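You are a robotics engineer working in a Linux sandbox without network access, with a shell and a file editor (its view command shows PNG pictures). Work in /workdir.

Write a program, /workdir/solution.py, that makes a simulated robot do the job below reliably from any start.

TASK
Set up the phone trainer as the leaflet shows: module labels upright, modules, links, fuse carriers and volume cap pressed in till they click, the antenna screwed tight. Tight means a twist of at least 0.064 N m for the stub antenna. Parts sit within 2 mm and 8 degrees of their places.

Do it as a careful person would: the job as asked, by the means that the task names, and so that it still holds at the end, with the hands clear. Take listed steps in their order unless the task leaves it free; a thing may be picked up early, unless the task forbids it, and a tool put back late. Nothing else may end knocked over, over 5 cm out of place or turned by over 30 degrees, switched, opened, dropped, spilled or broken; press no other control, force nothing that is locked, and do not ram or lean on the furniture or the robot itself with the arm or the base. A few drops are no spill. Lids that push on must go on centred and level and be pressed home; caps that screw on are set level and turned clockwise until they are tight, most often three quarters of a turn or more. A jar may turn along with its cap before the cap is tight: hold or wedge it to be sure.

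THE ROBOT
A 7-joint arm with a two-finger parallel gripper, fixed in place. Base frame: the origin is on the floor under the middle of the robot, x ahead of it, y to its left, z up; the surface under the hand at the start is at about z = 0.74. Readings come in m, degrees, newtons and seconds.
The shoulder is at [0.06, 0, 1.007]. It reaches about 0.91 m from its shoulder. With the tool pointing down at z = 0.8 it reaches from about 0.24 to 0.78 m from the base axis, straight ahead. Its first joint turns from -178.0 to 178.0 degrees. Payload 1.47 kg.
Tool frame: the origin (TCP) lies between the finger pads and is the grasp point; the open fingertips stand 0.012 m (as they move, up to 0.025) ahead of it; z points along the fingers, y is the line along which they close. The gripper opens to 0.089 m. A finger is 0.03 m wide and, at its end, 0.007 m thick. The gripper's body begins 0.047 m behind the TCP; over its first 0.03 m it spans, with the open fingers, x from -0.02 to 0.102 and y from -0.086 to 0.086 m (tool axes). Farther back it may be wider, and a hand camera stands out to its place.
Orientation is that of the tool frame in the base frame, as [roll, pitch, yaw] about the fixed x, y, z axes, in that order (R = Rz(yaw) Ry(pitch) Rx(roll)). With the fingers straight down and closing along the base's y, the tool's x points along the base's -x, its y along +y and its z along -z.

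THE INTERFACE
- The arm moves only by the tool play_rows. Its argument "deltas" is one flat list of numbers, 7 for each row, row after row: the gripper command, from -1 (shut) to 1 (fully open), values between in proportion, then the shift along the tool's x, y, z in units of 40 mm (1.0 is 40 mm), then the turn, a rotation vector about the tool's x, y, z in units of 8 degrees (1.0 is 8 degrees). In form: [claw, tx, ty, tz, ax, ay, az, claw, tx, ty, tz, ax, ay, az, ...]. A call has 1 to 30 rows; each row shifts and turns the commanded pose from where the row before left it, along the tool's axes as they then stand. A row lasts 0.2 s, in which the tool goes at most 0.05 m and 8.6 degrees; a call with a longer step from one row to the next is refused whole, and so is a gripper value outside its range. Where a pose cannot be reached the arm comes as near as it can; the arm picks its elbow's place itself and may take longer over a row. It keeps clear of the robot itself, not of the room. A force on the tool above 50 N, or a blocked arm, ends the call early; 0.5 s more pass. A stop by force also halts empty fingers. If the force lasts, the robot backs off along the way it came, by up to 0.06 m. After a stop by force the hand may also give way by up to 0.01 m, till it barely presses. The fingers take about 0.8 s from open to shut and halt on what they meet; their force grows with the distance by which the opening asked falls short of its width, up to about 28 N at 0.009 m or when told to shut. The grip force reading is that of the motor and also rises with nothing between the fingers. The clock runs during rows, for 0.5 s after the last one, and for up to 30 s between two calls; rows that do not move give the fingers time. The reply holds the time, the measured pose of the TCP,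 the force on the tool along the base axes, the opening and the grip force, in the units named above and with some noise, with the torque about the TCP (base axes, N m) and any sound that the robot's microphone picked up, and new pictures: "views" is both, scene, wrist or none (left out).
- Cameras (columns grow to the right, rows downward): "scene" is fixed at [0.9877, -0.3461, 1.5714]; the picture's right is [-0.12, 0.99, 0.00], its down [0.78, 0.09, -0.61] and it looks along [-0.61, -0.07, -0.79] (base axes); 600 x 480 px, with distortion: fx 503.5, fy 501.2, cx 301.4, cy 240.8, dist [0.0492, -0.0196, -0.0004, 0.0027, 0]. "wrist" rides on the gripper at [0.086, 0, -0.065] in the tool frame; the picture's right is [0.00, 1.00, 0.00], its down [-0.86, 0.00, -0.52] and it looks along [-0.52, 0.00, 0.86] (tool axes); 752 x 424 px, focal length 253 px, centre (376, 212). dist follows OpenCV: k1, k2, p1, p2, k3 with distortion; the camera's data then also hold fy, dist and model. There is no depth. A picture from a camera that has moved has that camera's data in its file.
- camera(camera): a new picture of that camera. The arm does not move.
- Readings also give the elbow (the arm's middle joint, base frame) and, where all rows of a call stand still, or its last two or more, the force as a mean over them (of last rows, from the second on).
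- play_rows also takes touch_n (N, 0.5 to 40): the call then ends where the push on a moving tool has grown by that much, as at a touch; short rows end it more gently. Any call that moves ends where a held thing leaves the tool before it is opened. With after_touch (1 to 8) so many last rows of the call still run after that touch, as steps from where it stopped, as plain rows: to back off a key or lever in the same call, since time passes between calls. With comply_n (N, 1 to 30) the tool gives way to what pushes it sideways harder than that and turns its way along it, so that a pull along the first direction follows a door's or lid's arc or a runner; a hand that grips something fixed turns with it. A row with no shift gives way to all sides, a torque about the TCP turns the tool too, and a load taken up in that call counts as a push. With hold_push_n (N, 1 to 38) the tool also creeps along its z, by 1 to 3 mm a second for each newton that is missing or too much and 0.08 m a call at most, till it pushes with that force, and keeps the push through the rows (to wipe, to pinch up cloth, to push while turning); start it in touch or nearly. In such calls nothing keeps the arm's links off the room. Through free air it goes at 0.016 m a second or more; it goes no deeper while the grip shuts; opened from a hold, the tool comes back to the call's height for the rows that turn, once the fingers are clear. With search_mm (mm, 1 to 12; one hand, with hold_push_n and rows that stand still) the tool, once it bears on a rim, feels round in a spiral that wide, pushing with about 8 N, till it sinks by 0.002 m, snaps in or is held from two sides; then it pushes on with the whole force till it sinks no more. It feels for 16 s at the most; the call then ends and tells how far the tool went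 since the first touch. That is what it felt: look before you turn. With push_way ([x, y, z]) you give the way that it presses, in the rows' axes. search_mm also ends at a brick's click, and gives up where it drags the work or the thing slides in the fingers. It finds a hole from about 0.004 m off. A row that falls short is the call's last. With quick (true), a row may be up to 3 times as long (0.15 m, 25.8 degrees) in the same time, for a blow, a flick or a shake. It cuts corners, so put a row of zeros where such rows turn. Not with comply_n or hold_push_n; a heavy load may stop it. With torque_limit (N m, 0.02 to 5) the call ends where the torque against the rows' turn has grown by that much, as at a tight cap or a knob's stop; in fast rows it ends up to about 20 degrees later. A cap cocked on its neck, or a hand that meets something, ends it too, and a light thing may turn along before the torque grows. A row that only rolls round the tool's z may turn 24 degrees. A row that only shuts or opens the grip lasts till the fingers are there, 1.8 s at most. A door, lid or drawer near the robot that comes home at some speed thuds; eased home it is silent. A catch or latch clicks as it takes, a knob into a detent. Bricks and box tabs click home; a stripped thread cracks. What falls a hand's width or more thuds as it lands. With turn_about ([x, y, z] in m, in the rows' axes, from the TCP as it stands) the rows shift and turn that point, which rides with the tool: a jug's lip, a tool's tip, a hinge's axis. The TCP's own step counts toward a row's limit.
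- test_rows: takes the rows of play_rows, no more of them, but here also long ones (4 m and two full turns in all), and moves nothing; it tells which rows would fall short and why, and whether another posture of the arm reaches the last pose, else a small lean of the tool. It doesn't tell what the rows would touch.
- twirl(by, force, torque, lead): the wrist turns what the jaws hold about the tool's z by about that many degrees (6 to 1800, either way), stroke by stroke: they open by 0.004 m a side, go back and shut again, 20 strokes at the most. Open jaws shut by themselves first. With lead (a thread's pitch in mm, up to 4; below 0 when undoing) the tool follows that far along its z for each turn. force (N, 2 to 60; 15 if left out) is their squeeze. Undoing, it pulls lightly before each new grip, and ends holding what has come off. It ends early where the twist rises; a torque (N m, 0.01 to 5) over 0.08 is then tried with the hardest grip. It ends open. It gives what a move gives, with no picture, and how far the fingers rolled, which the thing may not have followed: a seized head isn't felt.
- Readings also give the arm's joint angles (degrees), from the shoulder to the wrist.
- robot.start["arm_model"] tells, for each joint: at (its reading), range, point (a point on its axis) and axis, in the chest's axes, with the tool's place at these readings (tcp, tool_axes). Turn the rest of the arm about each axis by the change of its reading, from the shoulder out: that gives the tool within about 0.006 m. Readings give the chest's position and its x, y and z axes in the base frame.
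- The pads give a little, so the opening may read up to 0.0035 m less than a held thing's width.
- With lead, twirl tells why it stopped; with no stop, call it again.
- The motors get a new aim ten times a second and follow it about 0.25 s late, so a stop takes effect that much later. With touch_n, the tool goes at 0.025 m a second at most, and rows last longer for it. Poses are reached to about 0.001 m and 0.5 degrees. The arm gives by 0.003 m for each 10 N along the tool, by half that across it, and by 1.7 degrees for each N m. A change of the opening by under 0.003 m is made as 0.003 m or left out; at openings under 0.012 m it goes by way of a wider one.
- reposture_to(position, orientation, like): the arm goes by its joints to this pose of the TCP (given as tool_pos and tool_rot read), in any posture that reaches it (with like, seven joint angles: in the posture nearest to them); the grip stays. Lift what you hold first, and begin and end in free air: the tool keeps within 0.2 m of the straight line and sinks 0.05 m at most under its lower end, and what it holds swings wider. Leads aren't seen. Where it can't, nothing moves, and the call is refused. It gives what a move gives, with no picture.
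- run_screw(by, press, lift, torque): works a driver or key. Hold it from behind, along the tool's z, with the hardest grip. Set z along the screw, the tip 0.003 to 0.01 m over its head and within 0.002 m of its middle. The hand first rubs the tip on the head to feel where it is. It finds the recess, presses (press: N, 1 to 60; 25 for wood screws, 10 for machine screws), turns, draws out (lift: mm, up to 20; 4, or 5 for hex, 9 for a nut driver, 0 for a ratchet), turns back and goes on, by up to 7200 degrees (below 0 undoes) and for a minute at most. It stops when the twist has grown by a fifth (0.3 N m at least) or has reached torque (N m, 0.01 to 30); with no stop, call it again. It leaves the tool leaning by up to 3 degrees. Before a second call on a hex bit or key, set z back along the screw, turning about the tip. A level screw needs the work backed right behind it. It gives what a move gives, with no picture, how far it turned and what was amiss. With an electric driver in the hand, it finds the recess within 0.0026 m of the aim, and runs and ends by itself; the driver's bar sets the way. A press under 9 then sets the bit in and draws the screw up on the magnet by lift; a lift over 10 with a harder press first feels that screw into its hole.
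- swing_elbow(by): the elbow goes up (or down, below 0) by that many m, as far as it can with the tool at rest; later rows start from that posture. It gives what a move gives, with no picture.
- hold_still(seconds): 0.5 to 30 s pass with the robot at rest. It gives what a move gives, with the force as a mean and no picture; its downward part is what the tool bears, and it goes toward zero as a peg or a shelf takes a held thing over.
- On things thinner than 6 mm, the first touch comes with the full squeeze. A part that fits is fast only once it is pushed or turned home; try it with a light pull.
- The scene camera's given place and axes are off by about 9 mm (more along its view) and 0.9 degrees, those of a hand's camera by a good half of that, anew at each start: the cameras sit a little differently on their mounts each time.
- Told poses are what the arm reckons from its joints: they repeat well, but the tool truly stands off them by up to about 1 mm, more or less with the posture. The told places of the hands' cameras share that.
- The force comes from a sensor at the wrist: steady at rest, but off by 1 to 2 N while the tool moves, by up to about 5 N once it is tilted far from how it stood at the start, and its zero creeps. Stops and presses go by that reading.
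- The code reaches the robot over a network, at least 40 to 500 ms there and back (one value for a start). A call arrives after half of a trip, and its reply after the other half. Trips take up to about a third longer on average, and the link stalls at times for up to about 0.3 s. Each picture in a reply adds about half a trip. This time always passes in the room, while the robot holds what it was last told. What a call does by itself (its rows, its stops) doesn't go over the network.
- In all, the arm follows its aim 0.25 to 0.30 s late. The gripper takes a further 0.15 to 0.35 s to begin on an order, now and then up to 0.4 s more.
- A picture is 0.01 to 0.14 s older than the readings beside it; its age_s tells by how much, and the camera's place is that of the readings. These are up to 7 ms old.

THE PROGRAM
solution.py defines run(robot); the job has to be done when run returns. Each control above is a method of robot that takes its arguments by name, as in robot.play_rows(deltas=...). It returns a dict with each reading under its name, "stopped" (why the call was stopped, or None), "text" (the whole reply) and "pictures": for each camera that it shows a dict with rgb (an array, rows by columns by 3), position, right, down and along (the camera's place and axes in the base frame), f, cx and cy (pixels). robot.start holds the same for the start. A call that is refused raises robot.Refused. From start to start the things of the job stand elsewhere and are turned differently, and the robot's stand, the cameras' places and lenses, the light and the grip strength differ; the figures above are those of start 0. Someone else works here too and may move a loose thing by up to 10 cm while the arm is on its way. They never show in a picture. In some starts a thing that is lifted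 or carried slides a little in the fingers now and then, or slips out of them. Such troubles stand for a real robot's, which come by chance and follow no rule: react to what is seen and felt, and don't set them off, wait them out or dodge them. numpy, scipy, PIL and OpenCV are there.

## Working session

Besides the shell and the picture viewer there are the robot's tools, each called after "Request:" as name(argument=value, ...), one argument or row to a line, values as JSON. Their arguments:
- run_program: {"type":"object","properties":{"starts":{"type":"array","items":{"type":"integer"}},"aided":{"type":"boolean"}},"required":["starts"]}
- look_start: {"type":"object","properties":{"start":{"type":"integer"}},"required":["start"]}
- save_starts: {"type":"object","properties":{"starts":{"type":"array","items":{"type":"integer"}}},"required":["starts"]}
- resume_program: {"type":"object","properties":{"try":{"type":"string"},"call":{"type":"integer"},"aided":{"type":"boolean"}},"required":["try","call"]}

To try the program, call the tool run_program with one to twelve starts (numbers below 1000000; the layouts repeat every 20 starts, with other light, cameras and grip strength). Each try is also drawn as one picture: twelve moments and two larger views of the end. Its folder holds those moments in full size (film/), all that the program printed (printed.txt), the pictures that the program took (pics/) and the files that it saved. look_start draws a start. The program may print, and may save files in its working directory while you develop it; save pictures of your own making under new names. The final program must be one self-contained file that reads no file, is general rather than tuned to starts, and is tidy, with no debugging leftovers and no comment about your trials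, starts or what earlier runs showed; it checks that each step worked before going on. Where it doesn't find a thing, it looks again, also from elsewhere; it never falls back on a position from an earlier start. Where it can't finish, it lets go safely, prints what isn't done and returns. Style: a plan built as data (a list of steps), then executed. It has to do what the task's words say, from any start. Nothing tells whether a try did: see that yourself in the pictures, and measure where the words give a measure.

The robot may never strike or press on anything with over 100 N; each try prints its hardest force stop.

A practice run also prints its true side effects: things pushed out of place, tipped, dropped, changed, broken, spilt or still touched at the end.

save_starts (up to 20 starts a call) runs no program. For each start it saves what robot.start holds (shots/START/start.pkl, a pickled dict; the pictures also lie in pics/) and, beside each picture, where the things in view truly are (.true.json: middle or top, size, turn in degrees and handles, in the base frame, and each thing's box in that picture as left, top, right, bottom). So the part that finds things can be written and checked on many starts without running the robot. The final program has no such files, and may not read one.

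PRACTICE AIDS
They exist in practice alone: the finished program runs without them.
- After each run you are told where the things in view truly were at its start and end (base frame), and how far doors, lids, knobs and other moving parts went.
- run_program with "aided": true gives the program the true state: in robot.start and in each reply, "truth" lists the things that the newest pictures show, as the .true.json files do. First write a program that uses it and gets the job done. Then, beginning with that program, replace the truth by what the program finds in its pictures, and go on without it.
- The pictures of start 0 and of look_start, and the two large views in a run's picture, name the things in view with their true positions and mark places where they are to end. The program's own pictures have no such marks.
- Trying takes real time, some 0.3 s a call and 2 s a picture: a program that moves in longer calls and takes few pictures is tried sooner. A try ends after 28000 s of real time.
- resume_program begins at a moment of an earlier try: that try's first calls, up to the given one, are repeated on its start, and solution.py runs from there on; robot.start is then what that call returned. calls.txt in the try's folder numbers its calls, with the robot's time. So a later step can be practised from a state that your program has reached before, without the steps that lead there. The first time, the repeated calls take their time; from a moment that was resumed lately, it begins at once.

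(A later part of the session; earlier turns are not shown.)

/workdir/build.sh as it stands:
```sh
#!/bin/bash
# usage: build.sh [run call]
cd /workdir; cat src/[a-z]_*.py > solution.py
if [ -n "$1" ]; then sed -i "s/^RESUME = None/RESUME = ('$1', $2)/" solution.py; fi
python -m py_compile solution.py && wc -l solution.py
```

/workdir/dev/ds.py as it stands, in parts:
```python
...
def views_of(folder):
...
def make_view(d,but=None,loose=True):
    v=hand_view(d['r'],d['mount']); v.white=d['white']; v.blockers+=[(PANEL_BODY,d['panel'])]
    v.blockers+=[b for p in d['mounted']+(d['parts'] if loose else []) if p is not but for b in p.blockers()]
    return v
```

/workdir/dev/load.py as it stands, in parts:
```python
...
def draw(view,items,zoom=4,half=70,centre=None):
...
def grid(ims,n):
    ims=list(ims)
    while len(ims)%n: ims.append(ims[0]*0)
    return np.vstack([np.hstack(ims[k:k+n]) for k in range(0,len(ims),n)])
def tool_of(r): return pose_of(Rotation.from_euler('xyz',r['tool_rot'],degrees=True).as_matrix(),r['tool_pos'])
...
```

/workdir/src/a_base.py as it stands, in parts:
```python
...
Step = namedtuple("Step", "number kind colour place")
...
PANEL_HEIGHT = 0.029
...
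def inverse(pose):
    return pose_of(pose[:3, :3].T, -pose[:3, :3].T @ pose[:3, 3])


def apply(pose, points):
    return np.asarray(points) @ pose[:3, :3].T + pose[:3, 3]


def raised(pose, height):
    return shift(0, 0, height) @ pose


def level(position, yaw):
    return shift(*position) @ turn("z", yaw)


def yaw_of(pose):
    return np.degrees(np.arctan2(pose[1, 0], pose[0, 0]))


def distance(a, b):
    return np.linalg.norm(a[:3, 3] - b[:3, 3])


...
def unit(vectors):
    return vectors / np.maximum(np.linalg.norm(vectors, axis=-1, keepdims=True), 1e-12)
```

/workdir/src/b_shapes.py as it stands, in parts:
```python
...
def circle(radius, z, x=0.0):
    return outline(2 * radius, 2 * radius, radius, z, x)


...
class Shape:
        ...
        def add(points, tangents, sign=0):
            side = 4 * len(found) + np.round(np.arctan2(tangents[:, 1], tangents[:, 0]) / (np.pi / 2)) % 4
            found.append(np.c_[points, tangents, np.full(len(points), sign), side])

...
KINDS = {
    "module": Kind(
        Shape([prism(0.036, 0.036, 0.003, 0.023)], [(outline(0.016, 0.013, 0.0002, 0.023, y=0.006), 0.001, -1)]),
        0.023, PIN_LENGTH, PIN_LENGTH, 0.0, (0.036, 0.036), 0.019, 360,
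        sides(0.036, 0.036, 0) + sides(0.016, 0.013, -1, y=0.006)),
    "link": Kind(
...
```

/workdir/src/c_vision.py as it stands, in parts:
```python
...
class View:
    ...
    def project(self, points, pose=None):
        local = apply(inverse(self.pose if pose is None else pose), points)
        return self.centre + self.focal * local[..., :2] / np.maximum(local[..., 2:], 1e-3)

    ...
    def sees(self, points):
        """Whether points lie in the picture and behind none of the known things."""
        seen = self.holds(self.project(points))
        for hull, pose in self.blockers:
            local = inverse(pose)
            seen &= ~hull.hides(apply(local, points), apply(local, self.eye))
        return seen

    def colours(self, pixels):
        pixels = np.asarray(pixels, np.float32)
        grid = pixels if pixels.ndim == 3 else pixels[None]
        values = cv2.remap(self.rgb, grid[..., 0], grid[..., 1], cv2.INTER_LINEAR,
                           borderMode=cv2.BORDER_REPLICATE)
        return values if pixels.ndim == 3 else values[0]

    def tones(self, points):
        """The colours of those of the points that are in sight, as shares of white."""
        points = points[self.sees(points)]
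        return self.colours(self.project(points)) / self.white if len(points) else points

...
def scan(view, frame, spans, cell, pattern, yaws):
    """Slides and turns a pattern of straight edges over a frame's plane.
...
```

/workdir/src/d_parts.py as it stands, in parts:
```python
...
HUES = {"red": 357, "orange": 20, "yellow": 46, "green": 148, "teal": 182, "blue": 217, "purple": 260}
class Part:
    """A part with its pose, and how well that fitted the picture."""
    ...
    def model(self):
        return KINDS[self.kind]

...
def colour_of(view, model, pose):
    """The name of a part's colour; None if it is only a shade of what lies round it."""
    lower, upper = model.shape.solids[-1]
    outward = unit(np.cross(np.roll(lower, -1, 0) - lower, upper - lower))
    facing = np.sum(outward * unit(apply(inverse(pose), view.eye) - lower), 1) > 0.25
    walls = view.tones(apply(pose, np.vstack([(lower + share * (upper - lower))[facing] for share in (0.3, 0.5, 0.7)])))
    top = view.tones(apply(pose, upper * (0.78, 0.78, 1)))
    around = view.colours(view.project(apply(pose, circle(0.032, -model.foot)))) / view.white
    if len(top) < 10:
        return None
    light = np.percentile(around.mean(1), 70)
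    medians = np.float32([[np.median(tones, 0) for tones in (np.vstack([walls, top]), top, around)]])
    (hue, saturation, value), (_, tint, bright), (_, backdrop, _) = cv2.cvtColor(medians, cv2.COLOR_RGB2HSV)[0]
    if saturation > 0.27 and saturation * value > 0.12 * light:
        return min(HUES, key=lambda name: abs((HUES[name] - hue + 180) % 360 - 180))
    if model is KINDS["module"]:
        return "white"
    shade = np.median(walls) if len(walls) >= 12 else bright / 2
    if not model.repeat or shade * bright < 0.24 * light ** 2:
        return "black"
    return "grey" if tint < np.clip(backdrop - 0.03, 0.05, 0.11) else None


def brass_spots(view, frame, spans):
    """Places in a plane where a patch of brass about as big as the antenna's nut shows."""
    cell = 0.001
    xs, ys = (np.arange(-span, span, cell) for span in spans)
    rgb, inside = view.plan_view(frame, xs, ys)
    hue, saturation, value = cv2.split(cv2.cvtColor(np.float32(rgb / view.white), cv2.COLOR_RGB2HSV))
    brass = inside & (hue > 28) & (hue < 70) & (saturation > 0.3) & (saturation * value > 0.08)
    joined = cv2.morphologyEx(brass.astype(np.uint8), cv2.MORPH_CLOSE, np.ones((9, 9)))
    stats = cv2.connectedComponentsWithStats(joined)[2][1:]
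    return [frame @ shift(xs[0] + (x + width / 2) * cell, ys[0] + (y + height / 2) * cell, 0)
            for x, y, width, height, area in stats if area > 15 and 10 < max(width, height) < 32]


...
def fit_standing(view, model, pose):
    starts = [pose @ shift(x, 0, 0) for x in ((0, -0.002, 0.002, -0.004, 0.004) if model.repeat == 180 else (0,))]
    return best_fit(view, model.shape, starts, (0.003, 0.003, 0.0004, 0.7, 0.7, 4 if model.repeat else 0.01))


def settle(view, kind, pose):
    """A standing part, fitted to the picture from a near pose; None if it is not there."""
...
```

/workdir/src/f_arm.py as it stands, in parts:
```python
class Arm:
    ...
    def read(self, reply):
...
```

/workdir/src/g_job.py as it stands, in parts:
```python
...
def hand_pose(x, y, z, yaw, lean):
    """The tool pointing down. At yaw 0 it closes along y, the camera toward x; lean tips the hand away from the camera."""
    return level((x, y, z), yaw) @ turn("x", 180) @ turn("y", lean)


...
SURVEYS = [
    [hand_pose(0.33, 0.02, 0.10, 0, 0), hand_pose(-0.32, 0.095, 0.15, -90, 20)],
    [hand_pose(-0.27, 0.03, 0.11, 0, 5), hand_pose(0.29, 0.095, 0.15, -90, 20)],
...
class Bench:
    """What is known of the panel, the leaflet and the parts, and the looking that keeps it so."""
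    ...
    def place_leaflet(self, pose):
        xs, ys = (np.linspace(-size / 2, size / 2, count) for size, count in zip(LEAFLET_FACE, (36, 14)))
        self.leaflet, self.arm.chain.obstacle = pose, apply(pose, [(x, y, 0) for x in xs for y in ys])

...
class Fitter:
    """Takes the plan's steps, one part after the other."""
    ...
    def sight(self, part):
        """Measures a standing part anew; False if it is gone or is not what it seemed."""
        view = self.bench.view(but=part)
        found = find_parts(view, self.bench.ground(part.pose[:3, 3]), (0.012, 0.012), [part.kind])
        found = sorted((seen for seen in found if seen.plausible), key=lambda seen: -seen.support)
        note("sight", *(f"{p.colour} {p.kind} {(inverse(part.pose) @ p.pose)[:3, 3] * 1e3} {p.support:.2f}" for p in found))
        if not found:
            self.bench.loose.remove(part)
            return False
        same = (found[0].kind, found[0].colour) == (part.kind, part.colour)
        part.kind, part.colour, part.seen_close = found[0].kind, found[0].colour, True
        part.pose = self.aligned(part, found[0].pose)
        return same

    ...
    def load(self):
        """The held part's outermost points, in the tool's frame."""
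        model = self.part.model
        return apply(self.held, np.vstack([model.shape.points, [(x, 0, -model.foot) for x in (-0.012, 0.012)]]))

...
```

```bash
cd /workdir && ls dev runs; cat dev/load.py dev/ds.py dev/tr.py dev/brief.py dev/v1.py mkx.sh; ls runs/015; ls runs/015/* | head -40; du -sh runs; df -h . | tail -1
```

```text
dev:
a.png
b.png
brief.py
bundle0.py
cal3.pkl
cal3b.pkl
cmd.py
dims.py
dims2.py
ds.py
hues.py
kin.py
kin2.py
leaf.py
leaf0.png
leaf1.png
leaf2.png
leaf_all.png
leaf_mean.png
lib0.py
lib1.py
load.py
m_scene0.png
m_scene12.png
m_scene18.png
m_scene6.png
m_wrist0.png
m_wrist12.png
m_wrist18.png
m_wrist6.png
t1.py
t10.py
t11.py
t12.py
t13.py
t14.py
t15.py
t16.py
t17.py
t18.py
t19.py
t2.py
t20.py
t21.py
t22.py
t23.py
t24.py
t25.py
t3.py
t4.py
t5.py
t6.py
t7.py
t8.py
t9.py
tr.py
tri0.py
truth.py
v1.py
vis0.py
x_grid.py
z1.py
z2.py

runs:
002_start1
003_start3
004_start3
005_start3
006_start3
007_start3
008_start3
009_start3
010_start3
011_start3
012_start0
012_start1
012_start2
012_start4
013_start0
013_start4
013_start5
013_start6
013_start7
013_start8
014_start5
014_start6
015_start10
015_start11
015_start5
015_start7
015_start8
015_start9
import pickle, json, time, glob, os, sys
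for f in sorted(glob.glob('/workdir/src/[a-y]_*.py')): exec(compile(open(f).read(),f,'exec'))
np.set_printoptions(suppress=True,precision=2,linewidth=170)
def draw(view,items,zoom=4,half=70,centre=None):
    px0=view.project(apply(items[0][1],(0,0,.01))) if centre is None else np.array(centre)
    M=np.array([[zoom,0,-zoom*(px0[0]-half)],[0,zoom,-zoom*(px0[1]-half)]],float)
    im=cv2.warpAffine((255*(np.clip(view.rgb,0,255)/255)**.75)[:,:,::-1].astype('u1'),M,(int(2*half*zoom),)*2,flags=cv2.INTER_CUBIC)
    for shape,pose in items:
        m=match_edges(view,shape,pose,1.5)
        if m is None: continue
        pts,tg,n,w,_=m; o=np.linalg.norm(tg-view.project(apply(pose,pts)),axis=1)
        for p,oo,ww in zip(view.project(apply(pose,pts)),o,w):
            q=M@np.r_[p,1]; cv2.circle(im,(int(round(q[0])),int(round(q[1]))),1,(0,255,0) if ww>.3 and abs(oo)<.8 else (255,0,255),-1)
    return im
def grid(ims,n):
    ims=list(ims)
    while len(ims)%n: ims.append(ims[0]*0)
    return np.vstack([np.hstack(ims[k:k+n]) for k in range(0,len(ims),n)])
def tool_of(r): return pose_of(Rotation.from_euler('xyz',r['tool_rot'],degrees=True).as_matrix(),r['tool_pos'])
def note(*a): print("   .",*a) if VERB else None
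VERB=False
def load_run(folder):
    L=pickle.load(open(folder+'/log.pkl','rb')); files=sorted(f for f in glob.glob(folder+'/pics/*.png') if not os.path.basename(f).startswith('000')); out={}; k=0; last=None
    for n,(name,kw,r,pics) in enumerate(L,1):
        if 'tool_pos' in r: last=r
        r=dict(last,**r); r['pictures']={}; r['call']=(name,kw)
        for cam in pics:
            r['pictures'][cam]=Pic(files[k]); assert cam in files[k],(cam,files[k]); k+=1
        out[n]=r
    return out
class Pic(dict):
    def __init__(s,f):
        s.f=f; s.update(json.load(open(f[:-4]+'.json')))
    def __missing__(s,k):
        if k=='rgb': return cv2.imread(s.f)[:,:,::-1]
        raise KeyError(k)
def calib_of(folder):
    import re
    l=[x for x in open(folder+'/printed.txt') if 'calibrated' in x][0]; v=[float(x) for x in re.findall(r'-?\d+\.?\d*',l)]
    return motion(np.array(v[:6])/1e3),level(np.array(v[6:9])/1e3,v[9])
def episodes(folder):
    """per pick: kind, colour, calls of sight/around/gripped, held pose, calls of held views, insertion notes"""
    import re
    R=load_run(folder); mount,panel=calib_of(folder); out=[]; n=0; kind=None; cur=None
    nums=lambda l:[float(x) for x in re.findall(r'-?\d+\.?\d*',l.replace('float64',''))]
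    for l in open(folder+'/printed.txt'):
        if l.startswith('#'): n=int(l.split()[0][1:]); continue
        m=n if R.get(n,{}).get('pictures') else n+1
        if '=====' in l: kind,colour=re.findall(r"'([^']*)'",l)[:2]
        elif '. sight' in l: cur=dict(kind=kind,colour=colour,sight=m,views=[],notes=[])
        elif '. around' in l: cur['around']=m
        elif '. gripped' in l:
            v=nums(l); T=tool_of(R[m]); cur['gripped']=m; cur['pose']=level(apply(T,np.array(v[9:12])/1e3),yaw_of(panel)); cur['uv']=v[6:8]; cur['held']=inverse(T)@cur['pose']; out.append(cur)
        elif '. held' in l: cur['views'].append(m)
        elif re.search('inserted|home|searched',l): cur['notes'].append(nums(l)[:3])
    return R,mount,panel,out
def hand_view(r,mount):
    v=View(r['pictures']['wrist'],mount); v.blockers=[(box(*l),tool_of(r)) for l in hand_boxes(r['grip_width'])[:-1]]; return v
# dataset of empty-hand views with the parts then standing
exec(open('/workdir/dev/load.py').read())
import re
TRUE={('module','green'):[(-400,89)],('module','purple'):[(-336,89)],('module','blue'):[(-272,89)],('module','white'):[(-400,9)],('module','teal'):[(-336,9)],('module','orange'):[(-272,9)],('module','red'):[(-336,-71)],('module','yellow'):[(-272,-71)],('link','black'):[(216,115),(337,115),(277,54),(337,54),(216,-8),(277,-70)],('link','red'):[(277,115),(216,-70)],('fuse carrier','grey'):[(216,53),(337,-8)],('antenna','black'):[(277,-8)],('volume cap','black'):[(337,-70)]}
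def views_of(folder):
    R=load_run(folder); mount,panel=calib_of(folder)
    nums=lambda l:[float(x) for x in re.findall(r'-?\d+\.?\d*',l.replace('float64',''))]
    st=pickle.load(open(folder+'/states.pkl','rb')); white=list(st.values())[0]['white']
    parts=[Part(k,c,panel@shift(u/1e3,v/1e3,KINDS[k].foot-PANEL_HEIGHT)) for (k,c),uvs in TRUE.items() for u,v in uvs]
    out=[]; n=0; steps=[]; cal=False
    lines=open(folder+'/printed.txt').read().split('\n')
    for i,l in enumerate(lines):
        if l.startswith('#'): n=int(l.split()[0][1:]); continue
        if '=====' in l:
            k,c=re.findall(r"'([^']*)'",l)[:2]; steps.append(Step(0,k,c,tuple(nums(l)[-2:])))
        if '. gripped' in l:
            uv=np.array(nums(l)[6:8])/1e3
            parts=[p for p in parts if np.linalg.norm((inverse(panel)@p.pose)[:2,3]-uv)>.01]
        tag=[t for t in ('survey','sight','around') if '. '+t in l]
        if tag:
            m=max(q for q in R if q<=n+1 and 'wrist' in R[q]['pictures'] and (q<=n))
            mounted=[Part(s.kind,s.colour,panel@shift(*s.place,0)) for s in steps[:-1]]
            if not out or out[-1]['n']!=m: out.append(dict(n=m,tag=tag[0],r=R[m],parts=list(parts),mounted=mounted,mount=mount,panel=panel,white=white,folder=folder))
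    return out
def make_view(d,but=None,loose=True):
    v=hand_view(d['r'],d['mount']); v.white=d['white']; v.blockers+=[(PANEL_BODY,d['panel'])]
    v.blockers+=[b for p in d['mounted']+(d['parts'] if loose else []) if p is not but for b in p.blockers()]
    return v
# troubles with context: tr.py folder [before]
import sys,re
L=[re.sub(r' +',' ',l.replace('np.float64','').replace('array','')).rstrip() for l in open(sys.argv[1]+'/printed.txt')]
L=[re.sub(r'stops so far: \d+, the hardest at \d+ N','',l)[:230] for l in L if '. survey' not in l]
k=int(sys.argv[2]) if len(sys.argv)>2 else 10; mx=int(sys.argv[3]) if len(sys.argv)>3 else 1
idx=[i for i,l in enumerate(L) if not l.startswith(('#',' .'))]
print(len(idx),'troubles:',[ (L[i]) for i in idx][:14])
for i in idx[:mx]: print('...'); print('\n'.join(L[max(i-k,0):i+1]))
import sys,re
for f in sys.argv[1:]:
    print('>>',f)
    for l in open(f+'/printed.txt'):
        if l.startswith("#") and not re.search('leant|left|short|search|twir|above|blocked|backed',l): continue
        if 'colour ' in l and '=====' not in l or 'survey' in l: continue
        print(re.sub(r'\s+',' ',l.replace('np.float64','').replace('array',''))[:200])
exec(open('/workdir/dev/load.py').read())
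folder=sys.argv[1]; R=load_run(folder); mount,panel=calib_of(folder)
ims=[]
for n in map(int,sys.argv[2:]):
    r=R[n]; v=View(r['pictures']['wrist'],mount); T=tool_of(r)
    px=v.project(apply(T,(0,0,.022)))
    z=3; half=66
    M=np.array([[z,0,-z*(px[0]-half)],[0,z,-z*(px[1]-half-10)]],float)
    im=cv2.warpAffine(np.ascontiguousarray(r['pictures']['wrist']['rgb'][:,:,::-1]),M,(2*half*z,)*2,flags=cv2.INTER_CUBIC)
    cv2.putText(im,str(n),(5,20),0,.6,(0,0,255),2); ims.append(im)
cv2.imwrite('dev/a.png',grid(ims,4))
#!/bin/bash
cd /workdir; cat src/[a-y]_*.py > solution.py; sed '/^run_plain/,$d' src/z_dev.py >> solution.py; cat $1 >> solution.py; python -m py_compile solution.py
935M	runs
/dev/vda        252G  2.4G   79G   3% /ls: cannot access 'runs/015': No such file or directory
ls: cannot access 'runs/015/*': No such file or directory
```

```bash
cd /workdir && ls runs/015_start7 runs/015_start7/film; cat dev/t22.py; cat dev/t24.py; cat dev/t20.py; cat dev/t21.py; cat dev/truth.py; sed -n 60,90p runs/015_start7/printed.txt | cut -c1-220
```

```text
runs/015_start7:
calls.txt
film
film.png
log.pkl
pics
printed.txt
solution.py
states.pkl

runs/015_start7/film:
00_0s.png
01_37s.png
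02_94s.png
03_137s.png
04_194s.png
05_313s.png
06_434s.png
07_666s.png
08_779s.png
09_912s.png
10_1096s.png
11_1244s.png
exec(open('/workdir/dev/ds.py').read())
rows=[]
for folder in ['runs/012_start1','runs/012_start2']+['runs/013_start%d'%s for s in (0,4,6,7,8)]:
    seen=set()
    for d in views_of(folder):
        key=tuple(np.round(d['r']['tool_pos'],2))+(len(d['parts']),)
        if key in seen: continue
        seen.add(key)
        for p in d['parts']:
            if p.model.repeat!=180 or p.colour=='red': continue
            v=make_view(d,but=p); top=apply(p.pose,p.model.shape.solids[0][1])
            if v.sees(top).mean()<.9 or np.linalg.norm(v.eye-p.pose[:3,3])>.28: continue
            pose,s=fit_shape(v,p.model.shape,p.pose,(.002,.002,.0004,.7,.7,3),(3,2,1.5))
            lower,upper=p.model.shape.solids[-1]
            outward = unit(np.cross(np.roll(lower, -1, 0) - lower, upper - lower))
            facing = np.sum(outward * unit(apply(inverse(pose), v.eye) - lower), 1) > 0.25
            W=apply(pose,np.vstack([(lower + sh * (upper - lower))[facing] for sh in (0.3, 0.5, 0.7)])); W=W[v.sees(W)] if len(W) else W
            col=lambda P:(v.colours(v.project(P))/v.white).mean(1)
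            light=np.percentile(col(apply(pose,circle(.032,-.011))),70)
            T=np.median(col(apply(pose,upper*(.78,.78,1))))
            tool=tool_of(d['r']); target=np.linalg.norm((apply(inverse(tool),p.pose[:3,3]))[:2])<.025
            rows.append((p.colour=='grey',d['tag']=='around',target,len(W),np.median(col(W))/light if len(W) else -1,T/light,light))
A=np.array(rows,float)
for g in (0,1):
  for name,m in (('walls',(A[:,3]>=12)&(A[:,1]==0)),('nowalls',(A[:,3]<12)&(A[:,1]==0)),('target sight',(A[:,2]==1)&(A[:,1]==0)),('target around',(A[:,2]==1)&(A[:,1]==1))):
    B=A[(A[:,0]==g)&m]; print('grey' if g else 'black',name,len(B),'wall',np.percentile(B[:,4],[0,5,50,95,100]),'top',np.percentile(B[:,5],[0,5,50,95,100]))
exec(open('/workdir/dev/ds.py').read())
ims=[]
for d in views_of('runs/015_start10')[:12]:
    p=[p for p in d['parts'] if p.colour=='red' and p.kind=='module'][0]
    v=make_view(d,but=p); top=apply(p.pose,p.model.shape.solids[0][1])
    if v.sees(top).mean()<.3: continue
    pose,s=fit_standing(v,p.model,p.pose); im=draw(v,[(p.model.shape,pose)],3,55)
    cv2.putText(im,'%d %.2f %s'%(d['n'],s,colour_of(v,p.model,pose)),(5,15),0,.5,(0,0,255),1); ims.append(im)
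cv2.imwrite('dev/a.png',grid(ims,4))
# whole-view surveys: misses and phantoms
exec(open('/workdir/dev/ds.py').read())
feat=[]
def note(*a):
    if a[0]=='colour': feat.append(a[1:])
_settle=settle
def settle(v,k,p):
    r=_settle(v,k,p)
    if r: r.feat=(0,0)
    return r
allr=[]
for folder in sys.argv[1:]:
    seen=set()
    for d in views_of(folder):
        key=tuple(np.round(d['r']['tool_pos'],2))+(len(d['parts']),)
        if key in seen or d['tag']=='around': continue
        seen.add(key)
        v=make_view(d,loose=False); mid=v.on_plane(v.centre,d['panel'][2,3])
        t=time.time(); found=find_parts(v,level((*mid[:2],d['panel'][2,3]-PANEL_HEIGHT),yaw_of(d['panel'])),(.22,.2))
        for p in found:
            near=min(d['parts'],key=lambda q:distance(q.pose,p.pose)); e=distance(near.pose,p.pose)*1e3
            ok=e<3 and (near.kind,near.colour)==(p.kind,p.colour)
            allr.append((folder[5:],d['n'],d['tag'],p.kind,p.colour,round(p.support,2),ok,round(e,1),near.kind+near.colour,((inverse(d['panel'])@p.pose)[:2,3]*1e3).round(),round(np.linalg.norm(v.eye-p.pose[:3,3]),2),p.feat))
pickle.dump(allr,open('/tmp/allr_%d.pkl'%os.getpid(),'wb'))
import pickle,glob,numpy as np
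np.set_printoptions(suppress=True,precision=2,linewidth=170)
A=[r for f in glob.glob('/tmp/allr_*') for r in pickle.load(open(f,'rb'))]
A=[r for r in A if not(abs(r[9][0])<185 and abs(r[9][1])<130) and r[9][1]<160 and r[10]<.33]
for k in sorted({(r[3],r[4]) for r in A}):
    g=[r for r in A if (r[3],r[4])==k and r[6]]
    if g and k[0] in('link','fuse carrier'): print(k,len(g),'sup',np.percentile([r[5] for r in g],[0,5,50]).round(2),'feat',np.percentile([r[-1] for r in g],[0,3,97,100],axis=0).round(2).T.tolist())
bad=[r for r in A if not r[6] and r[5]>.62 and not (r[3]=='module' and r[4]=='red')]; print(len(bad),'bad of',len(A))
for r in sorted(bad,key=lambda r:(r[7]<3,-r[5]))[:70]: print(r[0][4:],*r[1:3],r[3][:4],r[4],r[5],r[7],r[8][:9] if r[7]<9 else '',*r[9:11],np.round(np.array(r[11],float),2)[1:])
exec(open('/workdir/dev/load.py').read())
def last_truth(folder,upto=None):
    L=pickle.load(open(folder+'/log.pkl','rb')); T=[(n,r['truth']) for n,(_,_,r,p) in enumerate(L,1) if r.get('truth') and p and (upto is None or n<=upto)]
    return T[-1]
if __name__=='__main__':
    n,t=last_truth(sys.argv[1],int(sys.argv[2]) if len(sys.argv)>2 else None)
    things=t['things'] if isinstance(t,dict) else t
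    p=[x for x in things if 'panel' in x['name']][0]; P=level(p['centre'],p['yaw']); print(n,p)
    for x in things: print(x['name'],apply(inverse(P),x['centre'])*1e3,x.get('yaw'),x.get('tilt'),x.get('foot_top_z'),{k:v for k,v in x.items() if k not in('name','centre','yaw','tilt','foot_top_z','box','size','boxes')})
#45 play t103 [-126.3   53.5   83.3] F [-0.3 -0.1 -0.2] w 0.0 J [-64  28  -3  98   2  54 -24]
   . ===== 45 (2, 'module', 'green', (-0.042, 0.062))
#46 repo t105 [-402.5   79.2   66.8] F [-0.2 -0.1  0.3] w 0.0 J [-90  52  -1  62   9  60 -51]
#47 play t107 [-402.    79.1   66.7] F [-0.3 -0.2  0.1] w 0.05 J [-90  52  -1  62  10  60 -51] wrist
   . sight green module [-0.04 -0.04  0.05] 0.95
#48 play t111 [-401.9   79.9   11.8] F [-0.4 -0.1 -0.4] w 0.05 J [-90  56  -1  65  10  53 -52] touch_n wrist
   . around (array([ 0.31, -0.25,  0.27]), np.float64(0.8889647598770983)) [-0.39 -0.02  0.21]
#49 play t113 [-402.    79.8   12.2] F [-0.3 -0.2 -0.1] w 0.036 J [-90  56  -1  65  10  53 -52] wrist
   . gripped [0.15 0.08 0.01 1.34 0.06 3.09] [-399.55   90.05  -17.75] [-2.11 -0.62 29.68]
#50 play t115 [-401.9   80.    86.3] F [-0.8  0.2  0. ] w 0.036 J [-90  51  -2  61   9  61 -51]
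#51 repo t117 [-44.   56.   79.7] F [-0.3 -0.3 -0.3] w 0.036 J [-58  18  -1 116   4  36 -18]
#52 play t118 [-44.2  55.8  80.1] F [-0.4 -0.1 -0.3] w 0.036 J [-59  18  -1 116   4  36 -18] wrist
   . held [-0.2  -0.12 -0.11] 0.86 or [-0.22 -0.35  0.12 -7.72  0.65 -1.08] 0.86 0.036
   . panel [ 0.11 -0.1   0.06  1.06  0.57  0.12] 1.0 26
#53 play t121 [-44.3  54.9  47.8] F [-0.5 -0.5 -0.4] w 0.036 J [-59  21  -1 118   5  31 -19] touch_n wrist
   . held [ 0.   -0.03 -0.14] 0.79 or [-0.03 -0.22  0.04 -5.92  0.45 -1.06] 0.8 0.036
   . panel [ 0.18 -0.06 -0.06  1.07  0.12 -0.25] 1.0 21
#54 play t124 [-43.6  55.1  40.1] F [-0.3  0.7  1.7] w 0.036 J [-58  22  -1 118   5  31 -19] touch_n TOUCH
   . inserted [ 0.16 -0.17 10.13  2.56 -1.13 -2.41]
#55 play t125 [-43.6  55.2  39.6] F [-0.2  0.4  3.7] w 0.036 J [-58  22  -1 118   5  30 -19]
#56 play t127 [-43.6  55.5  38.5] F [-1.  -0.5  6.4] w 0.036 J [-58  22  -1 118   5  30 -19]
#57 play t128 [-43.5  55.8  37.7] F [-0.9 -0.5  9. ] w 0.036 J [-58  22  -1 118   5  29 -19]
#58 play t130 [-43.3  55.4  36.6] F [-1.3 -3.6 -2.2] w 0.036 J [-58  23  -1 118   5  30 -19]
   . home module False [ 0.37  0.02  6.64 -2.65  4.06  0.19]
#59 play t132 [-43.3  55.4  36.6] F [-0.3  0.1 -0. ] w 0.05 J [-58  23  -1 118   5  30 -19]
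#60 play t133 [-43.1  56.8  72. ] F [-0.1  0.1 -0.4] w 0.05 J [-58  18  -2 118   4  35 -18]
#61 repo t135 [-43.3  52.7  78.1] F [-0.7 -0.7 -0.1] w 0.05 J [-56  24  -3 105   2  51 -16]
#62 play t136 [-43.4  52.5  66.8] F [-0.4 -0.3 -0.2] w 0.0 J [-56  25  -3 106   2  49 -16]
#63 play t138 [-43.6  51.9  53.9] F [-0.6 -0.3 -0.2] w 0.0 J [-56  26  -3 106   2  48 -16] touch_n TOUCH
#64 play t140 [-43.5  52.5  53.7] F [-1.   0.4  3.6] w 0.0 J [-56  26  -3 107   2  47 -16]
#65 play t141 [-43.4  52.7  53.7] F [-0.7  0.2  6.7] w 0.0 J [-56  26  -3 107   2  47 -16]
```

View /workdir/start0/pics/000_scene.png

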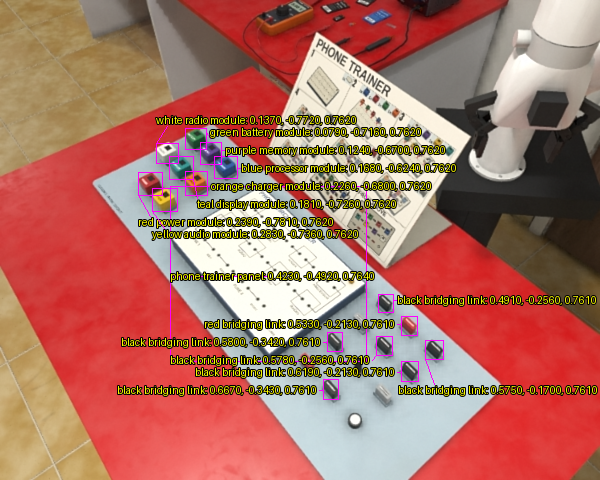

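```bash
cd /workdir && for d in runs/*; do [ -f $d/printed.txt ] && cp $d/printed.txt $d/notes.txt; done; sed -i 's/printed.txt/notes.txt/g' dev/*.py
cat > src/z_dev.py <<'EOF'


np.set_printoptions(suppress=True, precision=2, linewidth=200)
import builtins
NOTES = open('notes.txt', 'w')
def log(*a): builtins.print(*a, file=NOTES, flush=True)
def print(*a): builtins.print(*a); log(*a)
def note(*a): log("   .", *a)
class Logged:
    def __init__(s, robot): s.r = robot; s.start = robot.start; s.Refused = robot.Refused; s.n = 0; s.log = []
    def __getattr__(s, name):
        def call(**k):
            r = getattr(s.r, name)(**k); s.n += 1
            extra = [l for l in r['text'].split('\n') if not l.startswith(('clock', 'tool_', 'force', 'mean force', 'moment', 'grip_w', 'finger_f', 'joint', 'elbow', 'chest', 'stops so far'))]
            extra = ['TOUCH' if 'changed by as much' in l else l for l in extra]
            s.log.append((name, k, {a: b for a, b in r.items() if a != 'pictures'}, list(r.get('pictures', {}))))
            if 'tool_pos' in r:
                B = np.array([[.7071, .7071, 0], [-.7071, .7071, 0], [0, 0, 1]])
                log('#%d %s t%.0f' % (s.n, name[:4], r['clock']), (B @ (np.array(r['tool_pos']) - (.414, -.484, .774)) * 1e3).round(1), 'F', (B @ r.get('mean force', r['force'])).round(1), 'w', r['grip_width'], 'J', np.round(r['joint angles']).astype(int), *[a for a in k if a in ('touch_n', 'search_mm')], *r.get('pictures', {}), *extra)
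            return r
        return call
run_plain = run
RESUME = None
def run(robot):
    import pickle, traceback
    robot = Logged(robot); states = {}
    plain = lambda p: (p.kind, p.colour, p.pose, p.support, p.seen_close)
    complete, open_up = Fitter.complete, Bench.open_up
    def logged_complete(s, step):
        b = s.bench
        if b.mounted.get(step): return
        note("=====", robot.n, tuple(step))
        states[robot.n] = dict(mount=b.mount, white=b.white, panel=b.panel, leaflet=b.leaflet, loose=[plain(p) for p in b.loose], nests=list(b.nests), mounted={tuple(k): v for k, v in b.mounted.items()}, opening=s.arm.opening)
        return complete(s, step)
    def resumed(b):
        d = pickle.load(open('/workdir/runs/%s/states.pkl' % RESUME[0], 'rb'))[RESUME[1]]
        b.mount, b.white, b.panel, b.leaflet, b.nests, b.arm.opening = d['mount'], d['white'], d['panel'], d['leaflet'], d['nests'], d['opening']
        b.mounted = {Step(*k): v for k, v in d['mounted'].items()}
        for p in d['loose']: b.loose.append(Part(*p[:4])); b.loose[-1].seen_close = p[4]
        b.place_leaflet(b.leaflet)
    Fitter.complete = logged_complete
    if RESUME: Bench.open_up = resumed
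    try: run_plain(robot)
    finally:
        Fitter.complete, Bench.open_up = complete, open_up
        pickle.dump(robot.log, open('log.pkl', 'wb')); pickle.dump(states, open('states.pkl', 'wb'))
EOF
python dev/t24.py; python dev/tr.py runs/015_start9 4 2; python dev/tr.py runs/015_start7 14 3
```

```text
2 troubles: ['grey fuse carrier: the part is not where it was seen', 'grey fuse carrier: the part is not where it was seen']
...
 . ===== 489 (6, 'fuse carrier', 'grey', (0.024, -0.064))
#490 repo t836 [335.2 -9.5 64. ] F [-0.2 0.1 0. ] w 0.0 J [-24 43 1 77 -1 60 -67]
#491 play t838 [334.6 -9.8 63.6] F [-0.4 0.2 -0.1] w 0.0258 J [-24 43 1 77 -1 60 -68] wrist
 . sight
grey fuse carrier: the part is not where it was seen
...
#499 play t847 [-321.6 95.5 150.3] F [-0.6 0.4 0.2] w 0.0258 J [-87 26 -1 94 20 47 -55] wrist
#500 repo t851 [335.2 -9.1 63.4] F [-0.4 0.1 -0.2] w 0.0258 J [-23 43 1 77 -1 61 -68]
#501 play t852 [334.7 -9.4 63.2] F [-0.4 0.2 -0.2] w 0.0258 J [-24 43 1 77 0 61 -67] wrist
 . sight
grey fuse carrier: the part is not where it was seen
2 troubles: ['red module: the part has slipped out', 'grey fuse carrier: the part does not go in']
...
#71 play t150 [-42.9 53.8 48.6] F [-0.3 -0.2 0. ] w 0.0 J [-56 26 -3 107 2 47 -16]
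 . pressed [-1.36 -0.41 -0.27]
#72 play t151 [-42.8 53.8 83.8] F [-0.3 0. 0.3] w 0.0 J [-56 23 -4 106 2 51 -16]
 . ===== 72 (2, 'module', 'red', (0.042, 0.062))
#73 repo t157 [-336.3 -72.7 67.8] F [ 0.1 0.4 -0.2] w 0.0 J [-82 56 0 65 44 33 -69]
#74 play t159 [-336.4 -73.5 68.1] F [-0.6 0.2 -0.5] w 0.05 J [-82 56 0 65 43 33 -69] wrist
 . sight red module [-0.11 -0.21 0.16] 0.99
#75 play t163 [-335.9 -72.8 14. ] F [-0.1 0.6 0.1] w 0.05 J [-83 62 3 64 46 29 -73] touch_n wrist
 . around (([-0.06, -0.22, 0.12]), (0.935625132988656)) [-0.21 -0.44 -0.05]
#76 play t165 [-335.9 -72.8 14.2] F [-0.4 0.7 0.1] w 0.036 J [-83 61 3 64 46 29 -73] wrist
 . gripped [ 0.26 0.02 -0. 0.78 1.15 -4.86] [-336.13 -69.94 -17.78] [-12.78 0.16 30.54]
#77 play t167 [-336.2 -71.8 88.2] F [-0.4 0.4 -0.7] w 0.036 J [-82 54 0 66 43 34 -68]
#78 repo t169 [-272.8 8.1 81.8] F [-0.4 0.5 -0.3] w 0.036 J [-64 36 -20 97 74 33 -92]
#79 play t170 [-273.4 8.2 63.6] F [-0.3 0.4 -0.1] w 0.0 J [-65 38 -19 97 76 32 -94] touch_n wrist stopped in row 1: the held thing left the tool; the commanded pose is now the measured one
red module: the part has slipped out
...
 . held [ 0.05 -0.13 0.15] 0.83 or [ 1.34 -0.08 0.97 -0.12 -35.73 -0.76] 0.86 0.012
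 . panel [ 0.46 -0.07 0.23 0.04 -0.94 -0.6 ] 1.0 2
#524 play t1018 [ 23.3 -73.6 49.7] F [-0.8 0.5 -0.3] w 0.012 J [-51 49 0 69 0 62 -96] touch_n wrist
 . held [ 0.04 -0.09 -0.06] 0.81 or [ 0.85 -0.12 0.49 0.19 -22.11 -0.46] 0.86 0.012
 . panel [ 0.01 0.06 0.1 -0.71 -0.95 0.29] 0.95 1
#525 play t1020 [ 23.5 -73.3 41. ] F [-1.3 0.8 0.7] w 0.012 J [-52 49 1 70 0 61 -97] touch_n TOUCH
 . inserted [-0.03 -0.28 9.93 -5.77 -6.19 -0.27]
#526 play t1022 [ 23.5 -73.1 40.8] F [-2.1 0.1 3.2] w 0.012 J [-51 48 1 71 0 60 -97]
#527 play t1023 [ 23.5 -72.6 39.9] F [-1.5 -0. 5.3] w 0.012 J [-51 48 1 71 0 60 -97]
#528 play t1024 [ 23.5 -72.6 39.5] F [-1.3 1.2 8. ] w 0.012 J [-52 48 1 71 0 59 -97]
#529 play t1026 [ 23.5 -72.9 38.6] F [-1.2 1.4 10.5] w 0.012 J [-52 48 1 72 0 59 -97]
#530 play t1028 [ 23.3 -73. 40.1] F [-2. 0.2 2. ] w 0.012 J [-51 49 1 71 0 60 -97]
#531 play t1037 [ 23.1 -71.2 39.7] F [-1.7 1. 7.1] w 0.012 J [-52 47 1 74 0 57 -97] search_mm the tool went since the first touch: [-0.0014, 0.001, -0.0002] stopped in row 5: it sank and bears again, or is held from two sides; the
 . searched [ -0.37 0.84 8.63 -38.91 -8.09 4.78]
grey fuse carrier: the part does not go in
```

View /workdir/dev/a.png

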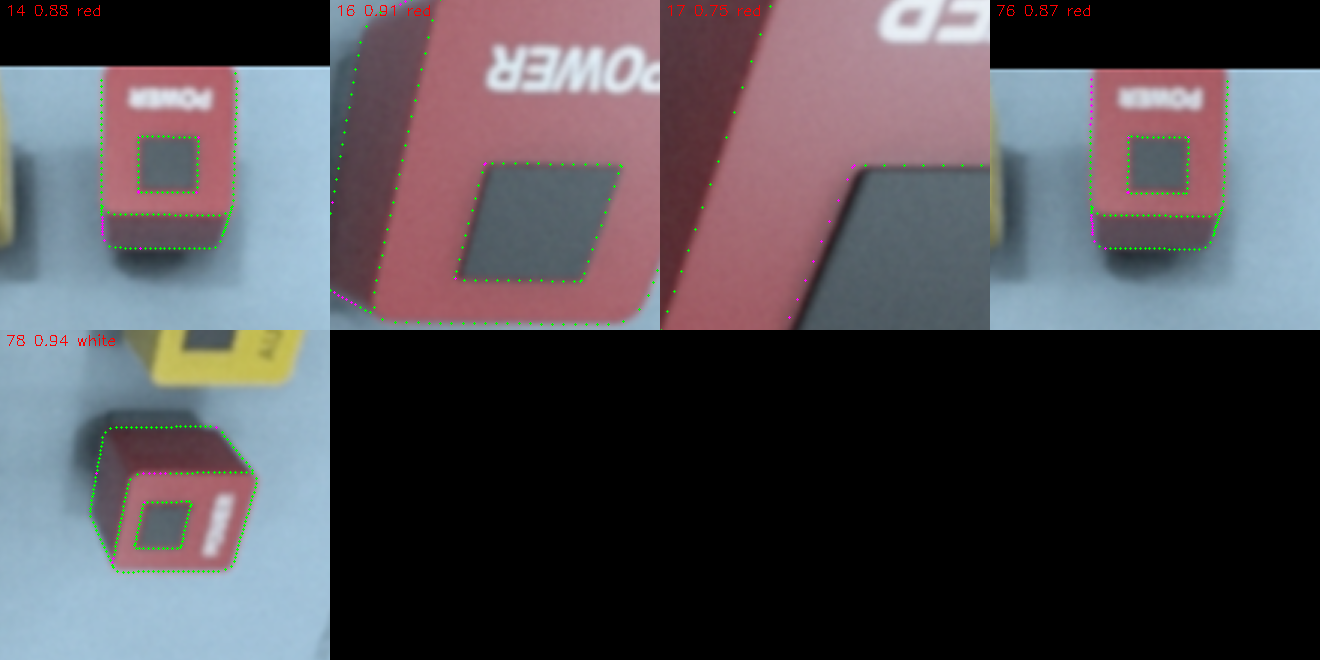

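```bash
cd /workdir && cat > dev/t26.py <<'EOF'
# colour features of true parts
exec(open('/workdir/dev/ds.py').read())
rows=[]
for folder in sys.argv[2:]:
    seen=set()
    for d in views_of(folder):
        key=tuple(np.round(d['r']['tool_pos'],2))+(len(d['parts']),)
        if key in seen or d['tag']=='around': continue
        seen.add(key)
        v0=make_view(d)
        for p in d['parts']:
            if p.kind=='antenna' or np.linalg.norm(v0.eye-p.pose[:3,3])>.3: continue
            v=v0; allb=v0.blockers; v.blockers=[b for b in allb if b[1] is not p.pose]
            top=apply(p.pose,p.model.shape.solids[0][1])
            if v.sees(top).mean()>.6:
                pose,s=fit_standing(v,p.model,p.pose)
                lower,upper=p.model.shape.solids[-1]
                outward = unit(np.cross(np.roll(lower, -1, 0) - lower, upper - lower))
                facing = np.sum(outward * unit(apply(inverse(pose), v.eye) - lower), 1) > 0.25
                walls = v.tones(apply(pose, np.vstack([(lower + share * (upper - lower))[facing] for share in (0.3, 0.5, 0.7)])))
                top = v.tones(apply(pose, upper * (0.78, 0.78, 1)))
                around = v.colours(v.project(apply(pose, circle(0.032, -p.model.foot)))) / v.white
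                tool=tool_of(d['r']); target=d['tag']=='sight' and np.linalg.norm((apply(inverse(tool),p.pose[:3,3]))[:2])<.025
                rows.append(dict(folder=folder,n=d['n'],kind=p.kind,colour=p.colour,s=s,walls=walls,top=top,around=around,target=target,dist=np.linalg.norm(v.eye-p.pose[:3,3]),old=colour_of(v,p.model,pose),err=distance(pose,p.pose)))
            v0.blockers=allb
pickle.dump(rows,open('/tmp/col_%s.pkl'%sys.argv[1],'wb'))
EOF
(time python dev/t26.py a runs/012_start{1,2} runs/013_start{0,4,6,7,8}) 2>&1 | tail -3 &
(time python dev/t26.py b runs/015_start{5,7,8,9,10,11} runs/014_start6) 2>&1 | tail -3; wait
```

```text
real	0m16.349s
user	0m16.042s
sys	0m0.136s
real	0m22.737s
user	0m22.260s
sys	0m0.232s
```

```bash
cd /workdir && cat > dev/t27.py <<'EOF'
exec(open('/workdir/dev/load.py').read())
A=[r for f in 'ab' for r in pickle.load(open('/tmp/col_%s.pkl'%f,'rb')) if r['s']>.55 and r['err']<.003]
hsv=lambda c:cv2.cvtColor(np.float32([[c]]),cv2.COLOR_RGB2HSV)[0,0]
for r in A:
    r['light']=np.percentile(r['around'].mean(1),70); r['T']=np.median(r['top'],0); r['W']=np.median(r['walls'],0) if len(r['walls'])>=12 else None
    r['Tq']=r['top'][np.argsort(np.ptp(r['top'],axis=1))[int(len(r['top'])*.6)]]
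P=lambda x:np.percentile(x,[0,2,50,98,100]).round(2)
for k in sorted({(r['kind'],r['colour']) for r in A}):
    g=[r for r in A if (r['kind'],r['colour'])==k]
    print(k,len(g),'wrong',[(r['folder'][5:],r['n'],r['old'],r['target']) for r in g if r['old']!=k[1]][:6])
    for f in 'TW':
        G=[r for r in g if r[f] is not None]; H=np.array([hsv(r[f]) for r in G]); L=np.array([r['light'] for r in G])
        h=(H[:,0]-HUES.get(k[1],180)+180)%360-180
        print('   ',f,'dh',P(h).round(),'sat',P(H[:,1]),'chroma/l',P(H[:,1]*H[:,2]/L),'val/l',P(H[:,2]/L))
EOF
python dev/t27.py
```

```text
('fuse carrier', 'grey') 194 wrong []
    T dh [-115. -111.  -39.    6.   12.] sat [0.01 0.01 0.02 0.04 0.05] chroma/l [0.01 0.01 0.02 0.04 0.04] val/l [0.62 0.65 0.97 1.31 1.36]
    W dh [-86. -16.  18.  30.  36.] sat [0.03 0.03 0.09 0.13 0.14] chroma/l [0.01 0.02 0.04 0.07 0.08] val/l [0.39 0.42 0.53 0.74 0.83]
('link', 'black') 276 wrong []
    T dh [-177. -149.   -2.   34.  173.] sat [0.   0.01 0.04 0.13 0.21] chroma/l [0.   0.   0.02 0.06 0.09] val/l [0.19 0.22 0.38 0.65 0.74]
    W dh [ 9. 13. 20. 30. 44.] sat [0.12 0.13 0.18 0.25 0.25] chroma/l [0.02 0.03 0.05 0.07 0.08] val/l [0.17 0.18 0.26 0.38 0.43]
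('link', 'red') 174 wrong [('015_start5', 443, None, False)]
    T dh [1. 1. 3. 4. 5.] sat [0.4  0.44 0.6  0.7  0.71] chroma/l [0.31 0.38 0.63 0.8  0.88] val/l [0.64 0.69 1.05 1.42 1.47]
    W dh [-7. -5. -1.  1.  2.] sat [0.31 0.35 0.53 0.65 0.67] chroma/l [0.14 0.15 0.31 0.45 0.53] val/l [0.38 0.42 0.53 0.74 0.88]
('module', 'blue') 62 wrong []
    T dh [-1. -0.  1.  2.  3.] sat [0.57 0.57 0.63 0.68 0.68] chroma/l [0.41 0.47 0.68 0.75 0.78] val/l [0.65 0.73 1.06 1.21 1.24]
    W dh [-2. -2. -0.  4.  6.] sat [0.45 0.51 0.65 0.69 0.69] chroma/l [0.26 0.3  0.4  0.46 0.47] val/l [0.48 0.52 0.63 0.72 0.72]
('module', 'green') 40 wrong []
    T dh [-11. -10.  -9.  -7.  -7.] sat [0.5  0.5  0.56 0.58 0.59] chroma/l [0.45 0.45 0.48 0.51 0.51] val/l [0.78 0.78 0.88 0.92 0.92]
    W dh [-4. -4.  1.  8. 11.] sat [0.31 0.34 0.39 0.52 0.53] chroma/l [0.15 0.16 0.22 0.25 0.25] val/l [0.45 0.46 0.49 0.59 0.6 ]
('module', 'orange') 26 wrong []
    T dh [-2. -2.  0.  1.  1.] sat [0.46 0.47 0.73 0.79 0.79] chroma/l [0.55 0.56 0.81 0.93 0.93] val/l [0.74 0.76 1.14 1.67 1.67]
    W dh [-3. -3. -2. -1. -1.] sat [0.61 0.61 0.63 0.66 0.66] chroma/l [0.48 0.49 0.53 0.56 0.56] val/l [0.79 0.79 0.84 0.89 0.89]
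('module', 'purple') 65 wrong []
    T dh [-4. -4.  1.  3.  4.] sat [0.4  0.42 0.47 0.51 0.51] chroma/l [0.29 0.3  0.45 0.48 0.48] val/l [0.63 0.65 0.95 1.02 1.02]
    W dh [-26. -19. -10.  -6.  -5.] sat [0.24 0.3  0.39 0.47 0.48] chroma/l [0.13 0.16 0.22 0.26 0.27] val/l [0.43 0.43 0.59 0.69 0.71]
('module', 'red') 44 wrong [('015_start10', 78, 'white', False), ('015_start10', 166, 'white', False)]
    T dh [2. 2. 3. 4. 4.] sat [0.51 0.52 0.6  0.71 0.71] chroma/l [0.61 0.62 0.7  0.81 0.81] val/l [1.1  1.11 1.23 1.27 1.28]
    W dh [-7. -7. -2.  2.  2.] sat [0.26 0.27 0.38 0.5  0.5 ] chroma/l [0.13 0.13 0.19 0.26 0.27] val/l [0.49 0.5  0.52 0.55 0.56]
('module', 'teal') 83 wrong []
    T dh [-7. -7. -4. -2. -2.] sat [0.38 0.39 0.59 0.67 0.68] chroma/l [0.42 0.44 0.53 0.66 0.75] val/l [0.73 0.79 0.99 1.13 1.14]
    W dh [-3. -3. -0.  3.  3.] sat [0.41 0.41 0.5  0.57 0.58] chroma/l [0.2  0.22 0.29 0.35 0.35] val/l [0.48 0.49 0.6  0.69 0.72]
('module', 'white') 93 wrong []
    T dh [-132. -130. -123. -114. -107.] sat [0.04 0.04 0.05 0.06 0.06] chroma/l [0.06 0.06 0.07 0.09 0.09] val/l [1.32 1.34 1.44 1.53 1.55]
    W dh [-157. -144.  -40.    1.    3.] sat [0.01 0.01 0.04 0.07 0.08] chroma/l [0.01 0.01 0.03 0.05 0.05] val/l [0.54 0.56 0.75 0.92 0.93]
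('module', 'yellow') 68 wrong []
    T dh [-3. -2. -1.  0.  1.] sat [0.58 0.58 0.69 0.79 0.79] chroma/l [0.82 0.84 1.01 1.12 1.14] val/l [1.31 1.34 1.43 1.57 1.57]
    W dh [-5. -5. -2.  3.  3.] sat [0.4  0.41 0.46 0.61 0.62] chroma/l [0.24 0.25 0.32 0.63 0.63] val/l [0.6  0.6  0.69 1.05 1.06]
('volume cap', 'black') 104 wrong []
    T dh [-165. -149.  -85.   -9.   11.] sat [0.   0.01 0.02 0.07 0.12] chroma/l [0.   0.01 0.02 0.08 0.13] val/l [0.32 0.4  0.72 1.09 1.11]
    W dh [ 7. 10. 19. 29. 34.] sat [0.12 0.15 0.19 0.26 0.27] chroma/l [0.03 0.03 0.04 0.06 0.07] val/l [0.17 0.17 0.2  0.28 0.29]
```

```bash
cd /workdir && python - <<'EOF'
import re
p='src/d_parts.py'; s=open(p).read()
old=s[s.index("    medians = np.float32([[np.median(tones, 0) for tones in (np.vstack"):s.index("def brass_spots")]
new='''    medians = np.float32([[np.median(tones, 0) for tones in (top, around)]])
    (hue, tint, bright), (_, backdrop, _) = cv2.cvtColor(medians, cv2.COLOR_RGB2HSV)[0]
    if tint > 0.28 and tint * bright > 0.15 * light:
        return min(HUES, key=lambda name: abs((HUES[name] - hue + 180) % 360 - 180))
    if model is KINDS["module"]:
        return "white" if bright > 0.8 * light else None
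    shade = np.median(walls) if len(walls) >= 12 else bright / 2
    if not model.repeat or shade * bright < 0.24 * light ** 2:
        return "black"
    return "grey" if tint < np.clip(backdrop - 0.03, 0.05, 0.11) else None


'''
open(p,'w').write(s.replace(old,new))
EOF
cat > dev/t28.py <<'EOF'
exec(open('/workdir/dev/ds.py').read())
ims=[]
for d in views_of('runs/015_start9'):
    if d['n'] not in (491,501) and not (d['n']>501 and d['tag']=='sight' and d['n']<520): continue
    p=[p for p in d['parts'] if p.kind=='fuse carrier'][0]
    v=make_view(d,but=p); m=p.model
    g=level((*p.pose[:2,3],d['panel'][2,3]-PANEL_HEIGHT),yaw_of(d['panel']))
    print(d['n'],[(round(a,2),(inverse(p.pose)@b)[:2,3]*1e3) for a,b in scan(v,raised(g,m.foot+m.top),(.012,.012),.001,m.pattern,range(-90,90,6))])
    pose,s=fit_standing(v,p.model,p.pose); im=draw(v,[(p.model.shape,pose)],4,45)
    print(s,colour_of(v,p.model,pose),(inverse(p.pose)@pose)[:3,3]*1e3); ims.append(im)
cv2.imwrite('dev/a.png',grid(ims,3))
EOF
python dev/t28.py
```

```text
491 [(np.float32(0.67), array([-7., -1.]))]
0.7493968027077249 grey [-0.6  -0.79 -0.08]
501 [(np.float32(0.68), array([-7., -0.]))]
0.7681330440042585 grey [-0.27 -0.65  0.  ]
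511 [(np.float32(0.74), array([ 1., -1.]))]
0.8104784471618797 grey [-0.41 -0.64 -0.03]
```

View /workdir/dev/a.png

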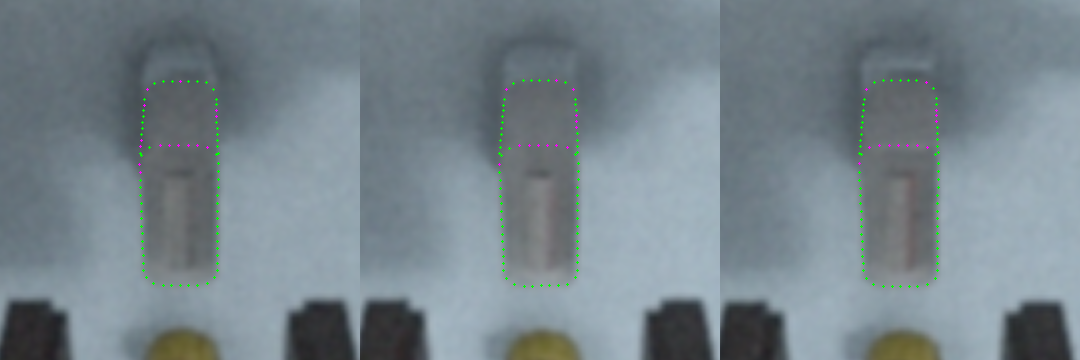

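```bash
cd /workdir && python - <<'EOF'
p='src/g_job.py'; s=open(p).read()
s=s.replace("hand_pose(-0.32, 0.095, 0.15, -90, 20)],","hand_pose(-0.32, 0.078, 0.15, -90, 20)],")
s=s.replace('''        found = sorted((seen for seen in found if seen.plausible), key=lambda seen: -seen.support)
''','''        found.append(settle(view, part.kind, part.pose))
        found = sorted((seen for seen in found if seen and seen.plausible), key=lambda seen: -seen.support)
''')
open(p,'w').write(s)
EOF
./build.sh
```

```text
1362 solution.py
```

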